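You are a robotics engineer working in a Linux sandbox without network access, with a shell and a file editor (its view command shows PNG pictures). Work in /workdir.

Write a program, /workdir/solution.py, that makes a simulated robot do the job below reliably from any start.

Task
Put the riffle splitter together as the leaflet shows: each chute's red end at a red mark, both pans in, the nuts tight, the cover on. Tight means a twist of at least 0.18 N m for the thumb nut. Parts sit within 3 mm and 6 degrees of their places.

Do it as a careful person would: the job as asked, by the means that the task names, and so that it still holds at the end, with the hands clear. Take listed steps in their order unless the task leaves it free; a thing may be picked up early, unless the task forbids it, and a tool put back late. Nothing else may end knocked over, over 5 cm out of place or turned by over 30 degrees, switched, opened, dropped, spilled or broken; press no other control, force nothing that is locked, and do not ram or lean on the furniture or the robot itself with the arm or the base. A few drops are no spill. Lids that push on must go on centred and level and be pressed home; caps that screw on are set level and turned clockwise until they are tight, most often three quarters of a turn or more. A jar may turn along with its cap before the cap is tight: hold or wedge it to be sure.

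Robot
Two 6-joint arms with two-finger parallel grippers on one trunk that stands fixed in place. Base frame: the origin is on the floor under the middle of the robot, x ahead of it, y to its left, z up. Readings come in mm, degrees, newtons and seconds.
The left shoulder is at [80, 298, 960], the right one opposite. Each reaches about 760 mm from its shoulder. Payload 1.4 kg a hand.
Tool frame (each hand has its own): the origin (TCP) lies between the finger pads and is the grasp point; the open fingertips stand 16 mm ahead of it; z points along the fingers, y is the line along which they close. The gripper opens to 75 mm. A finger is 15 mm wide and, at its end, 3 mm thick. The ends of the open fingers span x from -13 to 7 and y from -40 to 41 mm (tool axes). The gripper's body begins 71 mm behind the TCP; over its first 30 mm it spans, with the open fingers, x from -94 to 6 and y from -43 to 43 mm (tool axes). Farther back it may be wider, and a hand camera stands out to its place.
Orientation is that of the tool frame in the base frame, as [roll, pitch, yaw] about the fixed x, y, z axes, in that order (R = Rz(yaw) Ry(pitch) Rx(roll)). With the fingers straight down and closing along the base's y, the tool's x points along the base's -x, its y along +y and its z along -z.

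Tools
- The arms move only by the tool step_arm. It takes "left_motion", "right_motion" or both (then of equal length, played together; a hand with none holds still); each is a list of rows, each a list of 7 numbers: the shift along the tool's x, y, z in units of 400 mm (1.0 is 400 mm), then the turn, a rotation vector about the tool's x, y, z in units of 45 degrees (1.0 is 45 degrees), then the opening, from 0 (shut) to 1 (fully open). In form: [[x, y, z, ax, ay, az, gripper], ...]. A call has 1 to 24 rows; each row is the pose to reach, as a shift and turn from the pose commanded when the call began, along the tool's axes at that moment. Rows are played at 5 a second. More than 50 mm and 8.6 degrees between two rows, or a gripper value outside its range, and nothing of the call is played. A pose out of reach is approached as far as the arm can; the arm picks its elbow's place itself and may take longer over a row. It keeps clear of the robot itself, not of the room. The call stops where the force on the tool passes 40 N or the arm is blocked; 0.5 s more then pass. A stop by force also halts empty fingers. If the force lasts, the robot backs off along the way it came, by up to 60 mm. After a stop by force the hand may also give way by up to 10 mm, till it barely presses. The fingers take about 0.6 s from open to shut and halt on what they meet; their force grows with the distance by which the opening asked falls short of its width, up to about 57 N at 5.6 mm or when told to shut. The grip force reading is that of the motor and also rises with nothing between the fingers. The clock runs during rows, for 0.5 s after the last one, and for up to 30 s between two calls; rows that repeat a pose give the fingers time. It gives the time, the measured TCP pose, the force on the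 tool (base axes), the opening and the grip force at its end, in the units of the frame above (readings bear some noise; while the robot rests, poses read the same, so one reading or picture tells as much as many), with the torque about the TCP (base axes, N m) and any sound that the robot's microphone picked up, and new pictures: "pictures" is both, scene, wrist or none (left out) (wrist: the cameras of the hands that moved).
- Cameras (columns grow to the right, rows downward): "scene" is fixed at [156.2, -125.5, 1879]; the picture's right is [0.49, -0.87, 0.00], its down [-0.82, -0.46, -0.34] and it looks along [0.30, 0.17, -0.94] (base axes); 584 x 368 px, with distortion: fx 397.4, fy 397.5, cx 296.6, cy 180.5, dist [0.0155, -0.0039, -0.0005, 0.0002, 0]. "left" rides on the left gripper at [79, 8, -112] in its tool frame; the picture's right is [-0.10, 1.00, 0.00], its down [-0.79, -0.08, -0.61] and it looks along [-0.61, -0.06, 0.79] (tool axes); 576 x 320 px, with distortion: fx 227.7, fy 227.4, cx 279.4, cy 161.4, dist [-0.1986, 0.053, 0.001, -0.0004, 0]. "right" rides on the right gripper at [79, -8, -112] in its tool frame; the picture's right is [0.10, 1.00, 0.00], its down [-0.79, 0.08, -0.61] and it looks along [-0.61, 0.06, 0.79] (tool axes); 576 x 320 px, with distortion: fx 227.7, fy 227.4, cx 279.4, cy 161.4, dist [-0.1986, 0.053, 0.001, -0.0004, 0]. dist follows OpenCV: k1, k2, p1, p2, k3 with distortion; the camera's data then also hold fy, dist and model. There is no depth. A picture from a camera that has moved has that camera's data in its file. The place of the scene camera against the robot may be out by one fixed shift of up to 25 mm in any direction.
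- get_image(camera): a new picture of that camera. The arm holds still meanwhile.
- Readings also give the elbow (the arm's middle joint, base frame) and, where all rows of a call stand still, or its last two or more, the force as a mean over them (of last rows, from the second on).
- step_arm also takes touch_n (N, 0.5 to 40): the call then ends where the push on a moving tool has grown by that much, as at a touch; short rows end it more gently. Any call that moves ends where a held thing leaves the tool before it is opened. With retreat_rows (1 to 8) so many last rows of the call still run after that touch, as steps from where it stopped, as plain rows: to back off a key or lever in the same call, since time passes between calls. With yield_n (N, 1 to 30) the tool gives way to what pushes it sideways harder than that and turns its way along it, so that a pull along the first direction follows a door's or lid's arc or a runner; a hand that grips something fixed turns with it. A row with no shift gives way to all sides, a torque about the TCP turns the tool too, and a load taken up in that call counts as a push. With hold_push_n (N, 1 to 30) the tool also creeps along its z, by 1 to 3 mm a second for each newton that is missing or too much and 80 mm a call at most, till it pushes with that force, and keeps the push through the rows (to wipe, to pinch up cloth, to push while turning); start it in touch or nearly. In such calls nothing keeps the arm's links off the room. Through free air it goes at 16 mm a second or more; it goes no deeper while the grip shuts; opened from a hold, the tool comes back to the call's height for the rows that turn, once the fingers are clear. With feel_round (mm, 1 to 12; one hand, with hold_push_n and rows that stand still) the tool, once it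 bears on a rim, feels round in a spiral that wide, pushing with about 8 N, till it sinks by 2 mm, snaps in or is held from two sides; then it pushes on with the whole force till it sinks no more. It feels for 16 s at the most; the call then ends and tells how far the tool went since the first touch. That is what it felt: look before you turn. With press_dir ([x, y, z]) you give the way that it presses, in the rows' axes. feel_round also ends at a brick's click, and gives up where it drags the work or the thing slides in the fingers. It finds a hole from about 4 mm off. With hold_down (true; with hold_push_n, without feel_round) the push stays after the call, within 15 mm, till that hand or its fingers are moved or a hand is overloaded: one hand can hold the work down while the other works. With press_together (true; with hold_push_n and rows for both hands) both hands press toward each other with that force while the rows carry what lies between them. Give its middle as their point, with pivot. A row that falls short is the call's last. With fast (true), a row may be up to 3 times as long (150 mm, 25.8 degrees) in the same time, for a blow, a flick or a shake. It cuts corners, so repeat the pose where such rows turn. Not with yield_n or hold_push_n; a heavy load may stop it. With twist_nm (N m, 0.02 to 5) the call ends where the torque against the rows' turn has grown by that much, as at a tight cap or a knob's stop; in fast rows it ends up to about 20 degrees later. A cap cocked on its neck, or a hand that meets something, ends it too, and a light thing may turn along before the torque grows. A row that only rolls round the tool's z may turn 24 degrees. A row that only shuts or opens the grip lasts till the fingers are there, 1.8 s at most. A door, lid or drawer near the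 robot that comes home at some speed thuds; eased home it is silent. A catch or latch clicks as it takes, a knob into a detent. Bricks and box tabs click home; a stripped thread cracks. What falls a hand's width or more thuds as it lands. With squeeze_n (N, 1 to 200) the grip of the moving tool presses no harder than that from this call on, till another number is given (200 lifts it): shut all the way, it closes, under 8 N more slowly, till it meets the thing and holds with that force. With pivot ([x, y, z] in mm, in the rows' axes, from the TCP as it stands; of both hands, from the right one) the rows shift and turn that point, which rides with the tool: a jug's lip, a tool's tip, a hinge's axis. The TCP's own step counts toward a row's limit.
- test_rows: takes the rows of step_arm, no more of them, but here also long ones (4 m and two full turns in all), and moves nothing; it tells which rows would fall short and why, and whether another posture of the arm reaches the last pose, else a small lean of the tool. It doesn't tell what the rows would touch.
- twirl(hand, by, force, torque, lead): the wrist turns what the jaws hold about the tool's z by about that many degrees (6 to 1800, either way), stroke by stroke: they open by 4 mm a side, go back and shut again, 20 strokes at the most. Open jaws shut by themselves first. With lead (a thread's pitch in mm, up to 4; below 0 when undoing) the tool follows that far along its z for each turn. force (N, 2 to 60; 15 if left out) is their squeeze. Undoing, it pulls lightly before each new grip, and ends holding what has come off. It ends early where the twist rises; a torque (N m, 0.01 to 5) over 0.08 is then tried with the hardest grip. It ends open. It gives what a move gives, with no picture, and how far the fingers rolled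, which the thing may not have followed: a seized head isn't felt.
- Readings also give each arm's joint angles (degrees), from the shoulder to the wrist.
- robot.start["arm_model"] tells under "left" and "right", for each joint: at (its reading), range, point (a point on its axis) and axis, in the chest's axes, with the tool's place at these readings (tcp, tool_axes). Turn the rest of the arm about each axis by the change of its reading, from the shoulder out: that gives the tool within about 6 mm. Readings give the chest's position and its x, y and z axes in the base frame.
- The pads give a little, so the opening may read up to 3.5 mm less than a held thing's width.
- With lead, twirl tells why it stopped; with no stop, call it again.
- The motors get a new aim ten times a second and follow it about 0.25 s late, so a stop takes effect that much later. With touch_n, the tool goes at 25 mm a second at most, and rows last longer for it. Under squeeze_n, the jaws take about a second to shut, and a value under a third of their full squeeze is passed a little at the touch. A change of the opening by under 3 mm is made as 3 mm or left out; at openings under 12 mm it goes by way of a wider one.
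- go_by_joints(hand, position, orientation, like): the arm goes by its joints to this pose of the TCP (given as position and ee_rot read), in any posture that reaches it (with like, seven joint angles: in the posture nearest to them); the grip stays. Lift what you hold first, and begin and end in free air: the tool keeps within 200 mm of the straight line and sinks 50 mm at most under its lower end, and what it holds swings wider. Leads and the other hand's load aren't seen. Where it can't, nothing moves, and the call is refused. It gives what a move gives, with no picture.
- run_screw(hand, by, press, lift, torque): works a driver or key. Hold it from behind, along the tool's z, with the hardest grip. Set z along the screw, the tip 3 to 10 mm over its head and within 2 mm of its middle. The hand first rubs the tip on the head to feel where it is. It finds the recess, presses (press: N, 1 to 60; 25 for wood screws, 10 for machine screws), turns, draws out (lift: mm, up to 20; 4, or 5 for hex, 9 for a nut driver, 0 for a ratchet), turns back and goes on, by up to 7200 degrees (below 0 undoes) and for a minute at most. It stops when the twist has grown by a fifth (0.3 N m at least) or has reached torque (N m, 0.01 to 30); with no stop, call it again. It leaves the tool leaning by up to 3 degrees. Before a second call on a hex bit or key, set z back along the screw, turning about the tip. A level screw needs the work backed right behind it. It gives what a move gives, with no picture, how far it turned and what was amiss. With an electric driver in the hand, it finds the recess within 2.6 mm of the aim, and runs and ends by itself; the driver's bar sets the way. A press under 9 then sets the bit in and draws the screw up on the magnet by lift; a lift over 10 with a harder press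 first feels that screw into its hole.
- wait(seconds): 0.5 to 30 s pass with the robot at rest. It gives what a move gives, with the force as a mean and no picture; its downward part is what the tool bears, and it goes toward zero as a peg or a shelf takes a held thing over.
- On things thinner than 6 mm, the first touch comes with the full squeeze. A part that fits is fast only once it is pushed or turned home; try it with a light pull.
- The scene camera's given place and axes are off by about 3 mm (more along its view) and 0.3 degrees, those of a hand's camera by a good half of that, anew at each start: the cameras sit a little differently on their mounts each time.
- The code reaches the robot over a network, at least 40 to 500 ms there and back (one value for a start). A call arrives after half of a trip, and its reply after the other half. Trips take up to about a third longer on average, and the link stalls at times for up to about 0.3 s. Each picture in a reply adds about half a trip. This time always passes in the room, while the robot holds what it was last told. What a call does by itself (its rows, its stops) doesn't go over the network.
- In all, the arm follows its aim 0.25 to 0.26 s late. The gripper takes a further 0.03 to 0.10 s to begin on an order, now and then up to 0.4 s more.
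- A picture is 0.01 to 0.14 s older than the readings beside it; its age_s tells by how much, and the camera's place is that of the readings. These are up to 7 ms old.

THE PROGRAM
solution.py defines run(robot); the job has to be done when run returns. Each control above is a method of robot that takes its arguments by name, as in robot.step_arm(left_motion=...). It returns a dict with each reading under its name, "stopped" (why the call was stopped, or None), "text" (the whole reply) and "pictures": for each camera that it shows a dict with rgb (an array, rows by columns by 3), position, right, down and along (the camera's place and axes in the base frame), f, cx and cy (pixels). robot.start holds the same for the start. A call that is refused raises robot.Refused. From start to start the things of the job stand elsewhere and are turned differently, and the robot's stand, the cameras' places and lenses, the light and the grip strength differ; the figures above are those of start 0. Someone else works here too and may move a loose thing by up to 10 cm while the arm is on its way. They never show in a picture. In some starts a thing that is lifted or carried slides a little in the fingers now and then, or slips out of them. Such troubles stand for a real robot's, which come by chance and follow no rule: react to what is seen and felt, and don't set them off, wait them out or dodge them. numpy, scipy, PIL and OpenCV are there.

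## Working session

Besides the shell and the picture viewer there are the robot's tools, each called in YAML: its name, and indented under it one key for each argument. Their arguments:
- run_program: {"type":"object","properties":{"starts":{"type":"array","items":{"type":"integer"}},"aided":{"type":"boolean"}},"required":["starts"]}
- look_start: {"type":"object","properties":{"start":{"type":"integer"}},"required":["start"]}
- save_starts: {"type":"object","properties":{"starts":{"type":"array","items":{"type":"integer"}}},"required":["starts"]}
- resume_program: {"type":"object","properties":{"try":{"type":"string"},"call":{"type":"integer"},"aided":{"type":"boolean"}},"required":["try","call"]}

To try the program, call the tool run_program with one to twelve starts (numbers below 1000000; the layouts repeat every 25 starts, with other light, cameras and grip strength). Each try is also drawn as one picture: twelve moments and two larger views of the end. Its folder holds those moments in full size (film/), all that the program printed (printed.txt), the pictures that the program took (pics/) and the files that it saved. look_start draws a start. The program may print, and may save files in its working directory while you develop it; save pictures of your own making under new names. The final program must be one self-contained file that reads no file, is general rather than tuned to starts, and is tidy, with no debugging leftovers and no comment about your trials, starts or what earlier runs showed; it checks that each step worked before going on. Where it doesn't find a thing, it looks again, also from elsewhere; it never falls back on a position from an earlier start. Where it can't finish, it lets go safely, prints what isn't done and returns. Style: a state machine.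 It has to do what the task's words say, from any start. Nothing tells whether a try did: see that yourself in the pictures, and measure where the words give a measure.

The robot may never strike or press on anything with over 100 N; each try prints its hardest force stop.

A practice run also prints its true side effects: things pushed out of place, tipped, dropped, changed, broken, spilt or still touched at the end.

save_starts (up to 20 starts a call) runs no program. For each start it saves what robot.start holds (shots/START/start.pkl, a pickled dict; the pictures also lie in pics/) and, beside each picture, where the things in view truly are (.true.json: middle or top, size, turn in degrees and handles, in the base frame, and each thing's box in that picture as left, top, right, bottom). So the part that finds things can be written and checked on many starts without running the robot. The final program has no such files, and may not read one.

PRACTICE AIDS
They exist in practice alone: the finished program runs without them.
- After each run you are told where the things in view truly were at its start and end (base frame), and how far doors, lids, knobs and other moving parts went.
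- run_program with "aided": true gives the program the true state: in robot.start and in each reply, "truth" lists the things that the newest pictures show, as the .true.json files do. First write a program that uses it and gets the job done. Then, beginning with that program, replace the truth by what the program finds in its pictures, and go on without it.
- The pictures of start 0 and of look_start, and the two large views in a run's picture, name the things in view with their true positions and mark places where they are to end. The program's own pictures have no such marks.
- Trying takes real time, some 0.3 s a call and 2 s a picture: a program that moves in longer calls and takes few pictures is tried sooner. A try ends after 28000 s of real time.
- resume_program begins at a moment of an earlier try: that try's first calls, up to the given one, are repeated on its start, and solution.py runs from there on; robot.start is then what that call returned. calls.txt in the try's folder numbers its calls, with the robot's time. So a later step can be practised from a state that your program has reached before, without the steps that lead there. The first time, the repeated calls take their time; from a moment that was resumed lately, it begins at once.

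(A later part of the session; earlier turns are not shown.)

```bash
cd /workdir; sed -n 290,314p src/h_arm.py; cat src/j_eyes.py src/l_nuts.py
```

```text
        return self.where()[2, 3]

    def settle(self, goal, slack, tries=5):
        """Steers until each part of the miss is within slack."""
        for _ in range(tries):
            if np.all(np.abs(self.miss(goal)) < slack):
                break
            self.steer(goal)

    def trace(self, goals, **options):
        """Passes through goals, one a row."""
        path = [self.arm.joints(self.tool(goal)) for goal in goals]
        self.arm.follow([q for q in path if joint_room(q) > 0] or [self.arm.q], **options)

    def rub(self, at, sweep, depth, calls=2):
        """Presses lightly and sweeps over at(slow, fast), as far either way as sweep says, until it is below depth."""
        point = (inv(self.arm.where()) @ self.carrier.where() @ self.point)[:3, 3]
        press = -RUB_PRESS * self.arm.levers(self.arm.q, point) / STIFFNESS
        for angles in np.linspace(0, 2 * np.pi, calls * RUB_ROWS).reshape(calls, -1):
            if self.height() < depth:
                break
            slow, fast = np.arcsin(np.sin(angles)) * 2 / np.pi, np.sin((3 * calls + 0.5) * angles)
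            before = self.miss(at(0, 0))  # DEV
            self.trace([at(*offsets) for offsets in np.c_[slow, fast] * sweep], free=False, press=press)
            note('    rub', sweep, round(fast[-1], 1), before[:3].round(1), self.miss(at(0, 0))[:3].round(1))  # DEV


# ---------------------------------------------------------------- looking about

SAME = np.eye(4)
RESTING = spread(.5, .5, .05, .05, .05, .5)
FRAME_VIEWS = (((-126, 90, 175), -15, 8), ((-82, 114, 150), -45, 16), ((-118, -10, 130), 0, 16))     # aim, yaw, lean
SECOND_LOOKS = ((0, 8), (-40, 20), (40, 20))                                                          # yaw, lean
SIDE_VIEWS = (((-130, 240), 0, 0), ((170, 330), 0, 24), ((-60, 390), 15, 0), ((30, 420), 30, 8), ((90, 220), -30, 16),
              ((-130, 400), 0, 0), ((-120, 60), -30, 0), ((200, 430), 15, 32), ((100, 60), -30, 24))


def slab(height):
    s = Shape(5000)
    s.box((0, 1200), (-1000, 1000), (-1, height), NOTHING, False)
    return s, SAME


class Eyes:
    """Keeps the belief in step with what the cameras show."""

    def __init__(self, robot):
        self.robot, self.belief, self.bench = robot, Belief(BENCH_HEIGHT), Bench()
        self.arms = [Arm(robot, self.belief, side) for side in ('left', 'right')]
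        self.frame, self.label_votes = None, 0.0
        self.unchecked, self.lost = [], []          # parts let go on the frame; parts that are not where they were

    def parts(self, kind):
        return [part for part in self.belief.parts if part.kind == kind]

    def missing(self):
        return [kind for kind, count in COUNTS.items() if len(self.parts(kind)) < count]

    def use(self, arm):
        """Clears the way for this arm."""
        for other in self.arms:
            if other is not arm:
                other.park()

    def wary(self, unknown):
        """While things are unknown the hands keep well above the bench."""
        self.belief.unknown = [slab(60)] * unknown

    def chart(self, arm, view):
        self.bench.add(Overview(view, arm.camera()[0]))
        self.belief.walls = [self.bench.walls(), self.bench.leaflet(self.frame.pose)]

    def look(self, arm):
        view = arm.view()
        found = self.belief.observe(view, arm, self.belief.parts)
        snap(self.belief, view, arm, found, sys._getframe(1).f_code.co_name)  # DEV
        return view

    def look_at(self, arm, point, yaw, lean, distance):
        arm.travel(arm.viewpoint(point, yaw, lean, distance), 0, look=True)
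        return self.look(arm)

    def look_at_frame(self, arm, aim, yaw, lean):
        arm.travel(arm.viewpoint(self.frame.pose[:3, 3] + np.multiply(aim, (1, arm.sign, 1)), yaw * arm.sign, lean, 40), 0, look=True)

    def refit(self, part, view, arm, doubt):
        """Fits a part that matches badly anew from farther off, and keeps that if it is clearly better."""
        saved, match, shown = self.belief.save(), part.match, part.shown
        if match < 0.5 and shown >= 8:
            self.belief.loosen(part.index, doubt)
            self.belief.observe(view, arm, [part], 6)
            note('  refit', part.kind, shown, match, part.shown, part.match)  # DEV
            if part.match < max(match + 0.2, 0.45) or part.shown < 0.6 * shown:
                self.belief.restore(saved)
                part.match, part.shown = match, shown

    def lose(self, part, arm):
        note('LOST', part.kind, part.where()[:3, 3])  # DEV
        self.lost.append((arm, part.kind, part.where()))
        self.belief.parts.remove(part)

    def fallen(self, kind, pose):
        """Where a part ends if it falls straight down from pose."""
        others = [(part.shape, part.where()) for part in self.belief.parts if not isinstance(part.holder, Limb)]
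        while (room := clearance([(SHAPES[kind], pose)], others)) > 1.5:
            pose = shift(z=-room) @ pose
        return pose

    def retrieve(self, arm, kind, pose, seats):
        """Looks for a part round the pose where it was lost: on the bench, in the seats below, and on what lies below."""
        below = self.fallen(kind, pose)
        seats = [self.frame.where() @ seat for seat in seats]
        options = sorted((seat for seat in seats if np.linalg.norm((seat - pose)[:2, 3]) < 20),
                         key=lambda seat: np.linalg.norm(gap(pose, seat)))[:2] + [below] * bool(below[2, 3] > 5)
        self.use(arm)
        for yaw, lean in SECOND_LOOKS:
            if kind not in self.missing():
                break
            view = self.look_at(arm, below[:3, 3], yaw, lean, 130)
            self.review(arm, view, toppled=True)
            for option in options:
                part = kind in self.missing() and prove(self.belief, view, arm, kind, option, spread(3, 3, 6, 4, 4, 3), 0.5)
                if part:
                    part.put(self.frame, part.pose, spread(1.5, 1.5, 2, 2, 2, 1.5))
                    self.unchecked.append(part)

    def review(self, arm, view, toppled=False):
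        """Looks for the missing parts in a picture, and anew for those that it does not bear out."""
        camera, doubtful = arm.camera()[0], {}
        for part in [part for part in self.belief.parts if part.holder is None and part.kind in COUNTS]:
            shares = np.minimum(list(backing(part, view, camera).values()), 1)
            near = np.linalg.norm(part.pose[:3, 3] - camera[:3, 3]) < 400
            if len(shares) and (near or shares.max() < 0.5) and (shares.min() < 1 or part.match < 0.3 < part.shown / 60):
                doubtful[part] = shares.mean()
        self.belief.parts = [part for part in self.belief.parts if part not in doubtful]
        overview = Overview(view, camera) if self.missing() else None
        for rests in ({kind: [rest] for kind, rest in UPRIGHT.items()}, TOPPLED)[:1 + toppled]:
            for kind in self.missing():
                for part in detect(self.belief, self.bench, view, arm, overview, kind, rests[kind]):
                    note('found', kind, part.pose[:3, 3].round(), round(yaw_of(part.pose)), round(tilt_of(part.pose)))  # DEV
                    self.belief.loosen(part.index, RESTING)
        for part, share in doubtful.items():
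            note('doubt', part.kind, part.pose[:2, 3], part.shown, part.match, share)  # DEV
            twin = next((new for new in self.parts(part.kind) if np.abs(gap(part.pose, new.where())).max() < 5), None)
            others = [(other.shape, other.where()) for other in self.belief.parts]
            if twin:
                self.belief.parts[self.belief.parts.index(twin)] = part
                part.pose, part.index, part.match = twin.pose, twin.index, twin.match
            elif share > 0.55 and part.kind in self.missing() and clearance([(part.shape, shift(z=3) @ part.pose)], others, 0) > -3:
                self.belief.parts.append(part)
            else:  # DEV
                note('GONE')  # DEV

    def spot_frame(self):
        """Finds the frame's blue plate roughly, from above or else from a hand."""
        for camera in ('scene', 'scene', 'left', 'right'):
            picture = self.robot.get_image(camera=camera)['pictures'][camera]
            arm = next((arm for arm in self.arms if arm.side == camera), None)
            view = View(picture, arm.mount(), arm.width) if arm else View(picture)
            patch = largest_patch(Overview(view, shift(z=-self.belief.height - PLATE_TOP) @ camera_pose(picture)).materials == BLUE, 7)
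            if patch and np.all(np.abs(patch[1] - (100, 150)) < (30, 45)):
                return self.belief.add('frame', patch[0], spread(20, 20, .05, .05, .05, 3))
            self.use(None)
        raise Trouble('the frame is not to be seen')

    def fix_frame(self, arm):
        """Looks at the frame from three sides, which also tells the arm's hidden errors."""
        self.use(arm)
        for aim in FRAME_VIEWS:
            self.look_at_frame(arm, *aim)
            view, saved = arm.view(), self.belief.save()
            self.belief.align(view, arm, self.frame)
            found = self.belief.observe(view, arm, self.belief.parts, 8)
            snap(self.belief, view, arm, found, 'fix')  # DEV
            if self.frame.match < 0.5:
                self.belief.restore(saved)
                continue
            if arm is self.arms[1]:
                self.chart(arm, view)
            label = view.project(apply(inv(arm.camera()[0]) @ self.frame.pose, corners_of((-80, -72, -64), (104, 112, 120), (PLATE_TOP,))))
            self.label_votes += np.float32([0, -1, 1, 0, 0, 0])[view.material_at(label[None])].sum()
            arm.fixed = True
        if not arm.fixed:
            raise Trouble('the %s camera does not make out the frame' % arm.side)

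    def sweep(self, arm, views, least=0, toppled=False):
        """Looks over an arm's side of the bench, at least from so many places, until nothing is missing."""
        for count, (aim, yaw, lean) in enumerate(views):
            if count >= least and not self.missing():
                break
            self.use(arm)
            view = self.look_at(arm, self.frame.pose[:3, 3] + (aim[0], aim[1] * arm.sign, 0), yaw * arm.sign, lean, 150)
            if least:
                self.chart(arm, view)
            self.review(arm, view, toppled)

    def survey(self):
        self.wary(True)
        for arm in self.arms:
            if not arm.fixed and arm.width > 70:
                self.belief.observe(arm.view(), arm, [Fingers(arm, arm.width)])
        self.frame = self.frame or self.spot_frame()
        for arm in self.arms:
            self.fix_frame(arm)
        for arm in self.arms[::-1]:
            self.sweep(arm, SIDE_VIEWS[:3], 3)
        self.wary(False)


# ---------------------------------------------------------------- tightening a nut

NUT_OPENING = 38.0
LIGHT, FIRM, HARDEST = 18, 45, 60                       # squeezes in N; a light grip slips on a nut that is down
TIGHT = 0.3                                             # N m beyond the joints' friction; the task asks for 0.18


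class Wrench:
    """Turns a nut down clockwise, stroke by stroke, and proves it tight."""

    def __init__(self, eyes, nut):
        self.eyes, self.nut, self.stud = eyes, nut, shift(y=np.sign(nut.pose[1, 3]) * STUD_Y)
        self.arm, self.lean, self.yaws = max((self.stroke(arm, lean) for arm in eyes.arms for lean in (10, 18, 25, 32, 40, 47)),
                                             key=lambda way: min(len(way[2]), 11) - way[1] / 100)
        if len(self.yaws) < 4:
            raise Trouble('there is no room to turn the nut')
        self.guide = Guide(self.arm, self.arm, SAME, eyes.frame, (1.5, 1.5, 1.5, 2, 2, 3))
        note('strokes', self.arm.side, self.lean, self.yaws[0], self.yaws[-1])  # DEV

    def hand(self, z, yaw, lean=None):
        return self.stud @ shift(z=z) @ round_hold(5, yaw, lean or self.lean)

    def stroke(self, arm, lean):
        """The longest run of turns that this arm can make round the nut at this lean."""
        obstacles, best, run = self.eyes.belief.walls + [(part.shape, part.where()) for part in self.eyes.belief.parts
                                                         if part is not self.nut], [], []
        for yaw in range(130, -131, -10):
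            pose = self.eyes.frame.where() @ self.hand(NUT_SEAT - 0.6, yaw, lean)
            free = (arm.room(pose) > 5 and arm.room(shift(z=HOVER) @ pose) > 3
                    and clearance(hand_pieces(arm.sign, pose, NUT_OPENING), obstacles, 4) > 3)
            run = run + [yaw] if free else []
            best = max(best, run, key=len)
        return arm, lean, best

    def height(self):
        """Looks how far down the nut is."""
        self.eyes.belief.loosen(self.nut.index, spread(.1, .1, .8, .1, .1, 0))
        self.eyes.look(self.arm)
        if self.nut.match < 0.2:
            raise Trouble('the nut is not on its stud')
        return self.nut.pose[2, 3]

    def twist(self, z, yaws, squeeze, look=False):
        """One stroke and the way back; gives the twist felt at its end. With no squeeze the fingers stay open."""
        arm = self.arm
        self.guide.settle(self.hand(z, yaws[0]), (2.2, 2.2, 2.2, 3, 3, 6), 3)
        if squeeze:
            arm.fingers(0, squeeze_n=squeeze)
            if not 21 < arm.width < 28:
                raise Trouble('the fingers missed the nut')
        self.guide.trace([self.hand(z - 1.5, yaw) for yaw in yaws[1:]], free=False)
        moment = arm.reply[arm.side + '_moment'][2]
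        note('  twist', squeeze, round(z, 1), moment, arm.width, self.guide.miss(self.hand(z, yaws[-1])).round(1))  # DEV
        if squeeze:
            arm.fingers(NUT_OPENING, squeeze_n=UNLIMITED)
        self.guide.trace([self.hand(z, yaw) for yaw in yaws[-2::-1]], look=look)
        return moment

    def tighten(self):
        arm, z, middle = self.arm, self.nut.pose[2, 3], self.yaws[len(self.yaws) // 2]
        self.eyes.use(arm)
        arm.travel(self.guide.tool(self.hand(z + 25, self.yaws[0])), NUT_OPENING, look=True)
        z, moments, squeeze = self.height(), [], FIRM
        self.guide.settle(self.hand(z + 12, self.yaws[0]), (4, 4, 4, 4, 4, 8), 2)
        for count in range(int(12 * 360 / (self.yaws[0] - self.yaws[-1]))):
            look = count % 3 == 2 or z < NUT_SEAT + 1
            moments.append(self.twist(z, self.yaws, LIGHT, look))
            z = self.height() if look else z - (self.yaws[0] - self.yaws[-1]) / 360
            if z < NUT_SEAT + 0.3 or z < NUT_SEAT + 1.5 and moments[-1] > np.median(moments) + 0.07:
                self.guide.trace([self.hand(z, yaw) for yaw in self.yaws if yaw > middle])
                short = np.linspace(middle + 10, middle - 10, 6)
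                idle = self.twist(z, short, 0)
                gained = self.twist(z, short, squeeze) - idle
                if gained > TIGHT:
                    arm.rise(HOVER, look=True)
                    return
                squeeze = HARDEST if gained > 0.15 else squeeze
                self.guide.trace([self.hand(z, yaw) for yaw in self.yaws[::-1] if yaw > middle])
        raise Trouble('the nut does not get tight')
```

```bash
cd /workdir; cat src/m_job.py src/c_parts.py src/g_grips.py
```

```text
# ---------------------------------------------------------------- the job as a state machine

State = Enum('State', 'SURVEY SEARCH CHOOSE TAKE SET_DOWN FIT PUSH CHECK TIGHTEN INSPECT RECOVER FINISH')
MOST_TROUBLES = 30


class Job(Hands):
    """Each state is a method that does one step and returns the next state."""

    def __init__(self, robot):
        super().__init__(robot)
        self.steps, self.move, self.short_pan, self.inspected = [], None, None, True
        self.tight, self.failures, self.troubles = set(), Counter(), []

    def run(self):
        state = State.SURVEY
        while state:
            note('==', state.name)  # DEV
            dump_job(self, state)  # DEV
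            try:
                state = getattr(self, 'do_' + state.name.lower())()
            except (Trouble, self.robot.Refused) as trouble:
                note('TROUBLE', trouble)  # DEV
                self.troubles.append(str(trouble))
                state = State.RECOVER if len(self.troubles) < MOST_TROUBLES else State.FINISH

    # -- the state of the work

    def occupant(self, seat):
        return next((part for part in self.belief.parts if part.seat is seat), None)

    def open_seats(self):
        """The empty seats of the first step that is not complete."""
        return next(filter(None, ([seat for seat in step if not self.occupant(seat)] for step in self.steps)), [])

    def slack_nuts(self):
        return [nut for nut in self.parts('nut') if nut.seat and nut not in self.tight]

    def places(self, kind, part=None):
        """The poses in the seats of a kind that hold no other part, each with its seat."""
        return [(seat, pose) for step in self.steps for seat in step if seat.kind == kind and self.occupant(seat) in (None, part)
                for pose in seat.poses]

    def nearest(self, part):
        """The seat that a part on the frame is nearest to, its pose there, and the way from that to the part."""
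        return min(((seat, pose, gap(pose, part.pose)) for seat, pose in self.places(part.kind, part)),
                   key=lambda option: np.linalg.norm(option[2]))

    def in_place(self, part):
        seat, _, offset = self.nearest(part)
        note('  seat', seat.name, offset.round(1), part.shown, part.match)  # DEV
        if part.kind == 'nut':
            return np.abs(offset[:2]).max() < 3 and offset[2] < 3.5
        return np.all(np.abs(offset) < (2.8 if self.failures[part] else 2.4, 3, 2.5, 4, 5, 4))

    def short(self, part):
        """Whether this is a pan that lies in line with its bay but not yet in it."""
        offset = np.abs(self.nearest(part)[2])
        return part.kind == 'pan' and offset[0] < 7 and offset[1] > 2 and offset[2] > 2 and offset[3:].max() < 10

    def last_arm(self):
        return min(self.arms, key=lambda arm: (arm.picture is None, arm.parked))

    def planner(self):
        return Planner(self.arms, self.frame, self.bench, self.failures)

    # -- the states

    def do_survey(self):
        self.survey()
        self.steps = self.steps or leaflet_steps(self.label_votes > 0)
        return State.SEARCH if self.missing() else State.CHOOSE

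    def do_search(self):
        """Looks for missing parts: where one was lost, and then all over the bench."""
        self.wary(True)
        while self.lost:
            arm, kind, pose = self.lost.pop()
            self.retrieve(arm, kind, pose, [pose for _, pose in self.places(kind)])
        for arm in sorted(self.arms, key=lambda arm: (arm.sign > 0) != bool({'chute', 'pan'} & set(self.missing()))):
            self.sweep(arm, SIDE_VIEWS[::-1], toppled=True)
        self.wary(False)
        note('missing', self.missing())  # DEV
        return State.CHOOSE

    def do_choose(self):
        seats, self.move = self.open_seats(), None
        if not any(arm.load() for arm in self.arms):
            if self.unchecked:
                return State.CHECK
            if self.slack_nuts():
                return State.TIGHTEN
            if not self.inspected and (not seats or seats[0].kind == 'hopper'):
                return State.INSPECT
        if not seats:
            return State.FINISH
        spare = self.steps[1] if seats[0] in self.steps[0] else []
        self.move = move = self.planner().next_move(seats, spare)
        if not move:
            self.troubles.append('no way to fill the seat of the %s' % seats[0].name)
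            self.failures['plans'] += 1
            self.unchecked = [part for part in self.belief.parts if part.holder is self.frame and not part.seat]
            return State.SEARCH if self.failures['plans'] < 4 else State.FINISH
        note('MOVE', move.part.kind, move.part.where()[:3, 3].round(), move.arm.side, 'to', move.seat.name if move.seat else move.goal[:2, 3].round(), 'cost', round(move.cost, 1), 'lean', round(np.degrees(np.arcsin(-move.grip.pose[2, 0]))), 'along', move.along)  # DEV
        return State.TAKE if not move.arm.load() else State.FIT if move.seat else State.SET_DOWN

    def do_take(self):
        self.failures['since the take'] = 0
        self.take(self.move.part, self.move.arm, self.move.grip)
        return State.FIT if self.move.seat else State.SET_DOWN

    def do_set_down(self):
        self.set_down(self.move)
        return State.CHOOSE

    def do_fit(self):
        getattr(self, 'fit_' + self.move.part.kind)(self.move)
        self.inspected = False
        return State.CHECK

    def do_check(self):
        """Looks, if need be from more sides, whether a part on the frame has come to rest in a seat."""
        part, arm = self.unchecked.pop(), self.last_arm()
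        part.seat = None
        self.look(arm)
        for yaw, lean in SECOND_LOOKS:
            if part.match > 0.3 and part.shown >= 8 and (self.in_place(part) or self.short(part)):
                break
            self.use(arm)
            self.belief.loosen(part.index, spread(1, 1, 2, 1, 1, 1))
            aim = part.where()[:3, 3] + (0, 0.6 * arm.sign * part.shape.high[1], part.shape.high[2])
            self.refit(part, self.look_at(arm, aim, yaw, lean, 60), arm, spread(3, 3, 9, 5, 7, 3))
        if part.match < 0.2:
            self.lose(part, arm)
        elif self.in_place(part):
            part.seat = self.nearest(part)[0]
            return State.CHOOSE
        elif self.short(part) and self.failures['push', part] < 4:
            self.short_pan = part
            return State.PUSH
        self.failures[part] += 1
        raise Trouble('the %s is not in its seat' % part.kind)

    def do_push(self):
        pan = self.short_pan
        self.failures['push', pan] += 1
        goal, end = self.nearest(pan)[1], int(np.sign(pan.pose[1, 3]))
        push = self.planner().pushes(pan, goal, end, abs(pan.pose[1, 3]))
        if not push:
            raise Trouble('there is no room to push the pan')
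        note('push', push.arm.side, push.cost, push.place[:3, 3])  # DEV
        self.push_pan(pan, goal, end, push)
        return State.CHECK

    def do_tighten(self):
        nut = self.slack_nuts()[0]
        try:
            Wrench(self, nut).tighten()
        except Trouble:
            self.unchecked.append(nut)
            raise
        self.tight.add(nut)
        return State.CHOOSE

    def do_inspect(self):
        """Looks once more at the parts that lie loose in their seats: before the hopper hides the chutes, and at the end."""
        self.inspected, arm = True, self.last_arm()
        kinds = ('pan', 'chute' if self.open_seats() else 'cover')
        parts = [part for part in self.belief.parts if part.seat and part.kind in kinds]
        for part in parts:
            self.belief.loosen(part.index, spread(.5, .5, 1, .5, .5, .5))
        self.use(arm)
        self.look_at_frame(arm, *FRAME_VIEWS[1])
        self.look(arm)
        self.unchecked += [part for part in parts if part.shown >= 20 and (part.match < 0.15 or not self.in_place(part))]
        return State.CHOOSE

    def do_recover(self):
        """Gets the hands clear after a trouble, and notes what has been dropped and what has failed."""
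        move, self.move = self.move, None
        if move:
            self.failures.update([move.part, move.seat and move.seat.name, 'since the take'])
            self.failures[move.part, move.arm, id(move.arm.grip if move.arm.load() else move.grip)] += 2
            if self.failures[move.part] > 3 and move.part.holder is None and move.part in self.belief.parts:
                self.lose(move.part, move.arm)
        for arm in self.arms:
            if arm.load():
                arm.fingers(0)
                if not arm.gripping():
                    self.lose(arm.load(), arm)
            elif arm.opening < 1 < arm.width:
                arm.fingers(arm.width + RELEASE, squeeze_n=UNLIMITED)
            if not arm.parked and clearance(arm.pieces(arm.where(), arm.width), arm.obstacles(), 12) < 12:
                arm.rise(HOVER)
        if not all(arm.fixed for arm in self.arms) or not self.steps:
            return State.SURVEY
        self.wary(False)
        return State.SEARCH if self.missing() and not any(arm.load() for arm in self.arms) else State.CHOOSE

    def do_finish(self):
        """Puts down what is held, takes the hands clear and tells what is not done."""
        for arm in 3 * self.arms:
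            with suppress(Trouble, self.robot.Refused):
                if arm.load() and arm.gripping():
                    self.set_down(self.planner().put_away(arm.load()))
                arm.park()
        undone = ['the %s is not in place' % seat.name for step in self.steps or leaflet_steps(True) for seat in step if not self.occupant(seat)]
        undone += ['the %s is not tight' % nut.seat.name for nut in self.slack_nuts()]
        print('Not done: %s. Last trouble: %s.' % ('; '.join(undone), self.troubles[-1]) if undone else 'The splitter is assembled.')


def run(robot):
    Job(robot).run()

# ---------------------------------------------------------------- the parts
# Each part has its origin in the middle of its underside, z up. The frame, the pans, the hopper and
# the cover are long in y; a chute is long in x, with its red end toward +x.

COUNTS = dict(hopper=1, cover=1, pan=2, chute=10, nut=2)
PLATE_TOP, RIM_TOP, SLOT_FLOOR, RAIL_TOP, SHELF_TOP, STUD_TOP = 7.4, 15.5, 62.0, 92.5, 113.3, 131.0
SLOT_PITCH, BAY_X, STUD_Y = 18.03, 61.2, 128.3
CHUTE_END, PAN_END, PLUG = 26.0, 87.0, (42, 90)   # half lengths, and half sizes of the cover's plug
NUT_SEAT, NUT_LOOSE, COVER_SEAT = 117.4, 123.3, 151.3


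def frame_shape():
    s = Shape()
    s.box((-100, 100), (-142, 142), (6.6, PLATE_TOP), BLUE)
    s.box((-30, 30), (-89.2, 89.2), (SLOT_FLOOR - 1, SLOT_FLOOR), STEEL)
    for k in (1, -1):
        s.box((-29.3, 29.3), (k * 89.2, k * 94.4), (PLATE_TOP, SHELF_TOP), BLUE)
        s.box((-15.9, 15.9), (k * 94.4, k * 142.3), (SHELF_TOP - 7, SHELF_TOP), BLUE)
        s.box((k * 93, k * 97), (-93, 93), (PLATE_TOP, RIM_TOP), BLUE)
        s.box((-93, 93), (k * 89, k * 93), (PLATE_TOP, RIM_TOP), BLUE, False)
        s.rod((0, k * STUD_Y, SHELF_TOP), (0, k * STUD_Y, STUD_TOP), 3.3, STEEL)
        s.rod((0, k * STUD_Y, 8), (0, k * STUD_Y, 107), 5, STEEL, False)
        inner, outer, low = k * 27, k * 29.1, 86.2
        s.box((inner, outer), (-89.2, 89.2), (low, RAIL_TOP), STEEL, False)
        for y in k * SLOT_PITCH * np.arange(4.5, -4, -2):
            for end in (1, -1):
                s.mark((inner, y + end * 5.8, RAIL_TOP), (outer, y + end * 5.8, RAIL_TOP), end * EY, EZ)
                s.mark((outer, y + end * 5.8, low), (outer, y + end * 5.8, RAIL_TOP), end * EY, k * EX)
            s.mark((inner, y - 4, RAIL_TOP), (inner, y + 4, RAIL_TOP), -k * EX, EZ)
            s.mark((outer, y - 4, low), (outer, y + 4, low), -EZ, k * EX)
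    for y in SLOT_PITCH * np.arange(-4, 5):
        s.box((-27, 27), (y - .8, y + .8), (SLOT_FLOOR, 92), STEEL, False)
        s.rim((-24, y, 92), (24, y, 92))
    return s


def chute_shape():
    s = Shape()
    s.box((-25.9, 25.9), (-7.3, 7.3), (0, 50), STEEL, LOWER)
    s.box((18.5, 26), (-5.75, 5.75), (42.5, 50.1), RED, False)
    for k in (1, -1):
        s.rim((-24, k * 6.45, 50), (16, k * 6.45, 50))
        s.mark((19, k * 5.75, 50), (25.5, k * 5.75, 50), k * EY, EZ)
    s.mark((18.5, -4.5, 50), (18.5, 4.5, 50), -EX, EZ)
    s.mark((25.8, -4.5, 50), (25.8, 4.5, 50), EX, EZ)
    s.rim((-25.1, -4.5, 50), (-25.1, 4.5, 50))
    return s


def pan_shape():
    s = Shape()
    s.tub((26.5, 85.8), (29.6, PAN_END), (0, 42), 1.2, LOWER)
    s.box((-26.5, 26.5), (-85.8, 85.8), (0, 1), STEEL, False)
    s.rims_round(29, 86.4, 42, RIM)
    return s


def hopper_shape():
    s = Shape()
    s.tub((26.3, 94), (46.1, 94.2), (0, 37.5), 2, LOWER)
    s.tub((46.1, 94.2), (46.1, 94.2), (37.5, 46), 2, False)
    for k in (1, -1):
        s.box((-15.5, 15.5), (k * 94, k * 142), (0, 3.8), STEEL)
    s.rims_round(45.1, 93.2, 46, RIDGE)
    return s


def cover_shape():
    s = Shape()
    s.box((-47, 47), (-95, 95), (9, 9.5), STEEL)
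    s.rod((0, 0, 20.4), (0, 0, 33), 12.4, BLACK)
    s.rod((0, 0, 9.5), (0, 0, 20.4), 6, BLACK, False)
    s.box((-PLUG[0], PLUG[0]), (-PLUG[1], PLUG[1]), (0, 9), STEEL, False)
    return s


def nut_shape():
    s = Shape()
    s.rod((0, 0, 6), (0, 0, 16), 13, BLACK)
    s.rod((0, 0, 0), (0, 0, 6), 7, BLACK, False)
    return s


def leaflet_shape():
    """The leaflet leans back; its origin is the middle of its foot."""
    s = Shape(60)
    s.block([(x, y, z) for z, near in ((0, 0), (280, 101)) for x, y in ((near, -210), (110, -210), (110, 210), (near, 210))],
            STEEL, False)
    return s


SHAPES = dict(frame=frame_shape(), chute=chute_shape(), pan=pan_shape(), hopper=hopper_shape(), cover=cover_shape(),
              nut=nut_shape(), leaflet=leaflet_shape())


def finger_corners(width, side):
    """Corners of a finger's hull in the tool frame."""
    steps = ((16, -3, 3), (-10, -27, 7.6), (-40, -55, 19.6), (-55, -94, 25), (-71, -94, 25))
    return np.array([(x, side * (width / 2 + y), z) for z, back, thick in steps for x in (6, back) for y in (0, thick)])


def finger_shape(side):
    s = Shape(7)
    steps = ((16, -8, 3), (-12.5, -29, 7.3), (-40, -55, 18.7), (-58, -94, 20))
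    rings = [[(6.5, 0, z), (back, 0, z), (back, side * thick, z), (6.5, side * thick, z)] for z, back, thick in steps]
    for lower, upper in zip(rings, rings[1:]):
        s.block(lower + upper, BLACK, False)
    return s


def palm_shape():
    """The gripper's body and the wrist, with some room to spare."""
    s = Shape(14)
    s.box((-97, 8), (-45, 45), (-104, -53), BLACK, False)
    s.rod((-44, 0, -104), (-44, 0, -205), 38, BLACK, False)
    return s


def camera_shape(sign):
    s = Shape(12)
    s.box((69, 105), (9 * sign - 18, 9 * sign + 18), (-140, -102), BLACK, False)
    s.rod((-10, 0, -122), (72, 0, -122), 11, BLACK, False)
    return s


FINGERS = {side: finger_shape(side) for side in (1, -1)}
CAMERAS = {sign: camera_shape(sign) for sign in (1, -1)}
PALM = palm_shape()


def hand_pieces(sign, tool, width):
    return ([(FINGERS[side], tool @ shift(y=side * width / 2)) for side in (1, -1)]
            + [(PALM, tool), (CAMERAS[sign], tool)])

# ---------------------------------------------------------------- ways to hold each part
# A grip is the tool's pose on the part, the width between the pads, the opening to come with, a cost,
# and whether it will do for fitting the part or only for moving it about the bench.

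Grip = namedtuple('Grip', 'pose width opening cost fitting')
FINGERTIP = 16.0


def hold(tip, yaw, lean, roll=0.0):
    """Tool pose with the middle of the fingertips at tip; a lean points the fingers away from the camera."""
    return shift(*tip) @ rz(yaw) @ rx(roll) @ ry(-lean) @ DOWN @ shift(z=-FINGERTIP)


def both_ways(grips):
    return grips + [grip._replace(pose=rz(180) @ grip.pose) for grip in grips]


def chute_grips():
    leans = (-55, -45, -30, -15, 0, 10, 20, 30, 38, 45, 55)
    faces = [Grip(hold((x, 0, 36 + abs(lean) / 8), 0, lean), 14.5, opening, abs(lean - 10) / 30 + abs(x) / 15 + (opening < 30) / 2, True)
             for lean in leans for x in (0, -12) for opening in (34, 26)]
    ends = [Grip(hold((0, 0, 36 + abs(lean) / 8), 90, lean), 52, 68, 1 + abs(lean) / 30, False) for lean in leans]
    return both_ways(faces + ends)


def pan_grips():
    leans = (0, 8, 15, 22, 30, 38, 45, 52)
    ends = [Grip(hold((x, y, 24), 0, lean), 2, 22, lean / 60 + abs(x) / 30, True)
            for lean in leans for x in (-12, 0, 10, 16) for y in (86.2, -86.2)]
    sides = [Grip(hold((x, y, 24), 90, lean, np.sign(x) * 3.4), 2, 22, 0.5 + lean / 60 + abs(y) / 100, False)
             for lean in leans for x in (27.7, -27.7) for y in (-60, -30, 0, 30, 60)]
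    return both_ways(ends + sides)


def hopper_grips():
    return both_ways([Grip(hold((x, y, 24), 0, lean), 2, 22, abs(lean - 10) / 40 + abs(x) / 30, True)
                      for lean in (0, 10, 18, 26, 34) for x in (0, -12) for y in (93.1, -93.1)])


def round_hold(low, yaw, lean):
    """Tool pose on an upright knob, with the fingertips down to the height low."""
    return rz(yaw) @ hold((lean / 10, 0, low + lean / 8), 0, lean)


def round_grips(low, width):
    return [Grip(round_hold(low, yaw, lean), width, width + 18, abs(lean - 10) / 40, True)
            for lean in (0, 10, 20, 28, 35, 41, 46, 50) for yaw in range(0, 360, 15)]


def nut_grips():
    """Besides the plain ones, grips that fetch a nut from the end of the reach or from beside something."""
    return round_grips(4, 26) + [Grip(hold((1, 0, 3.5 + lean / 8 + abs(roll) / 4), yaw, lean, roll), 26, 38, 2 + abs(roll) / 8, False)
                                 for lean in (36, 42, 46, 48, 50) for yaw in range(-30, 31, 5) for roll in (-20, -10, 0, 10, 20)]


GRIPS = dict(chute=chute_grips(), pan=pan_grips(), hopper=hopper_grips(), nut=nut_grips(), cover=round_grips(18, 25))
```

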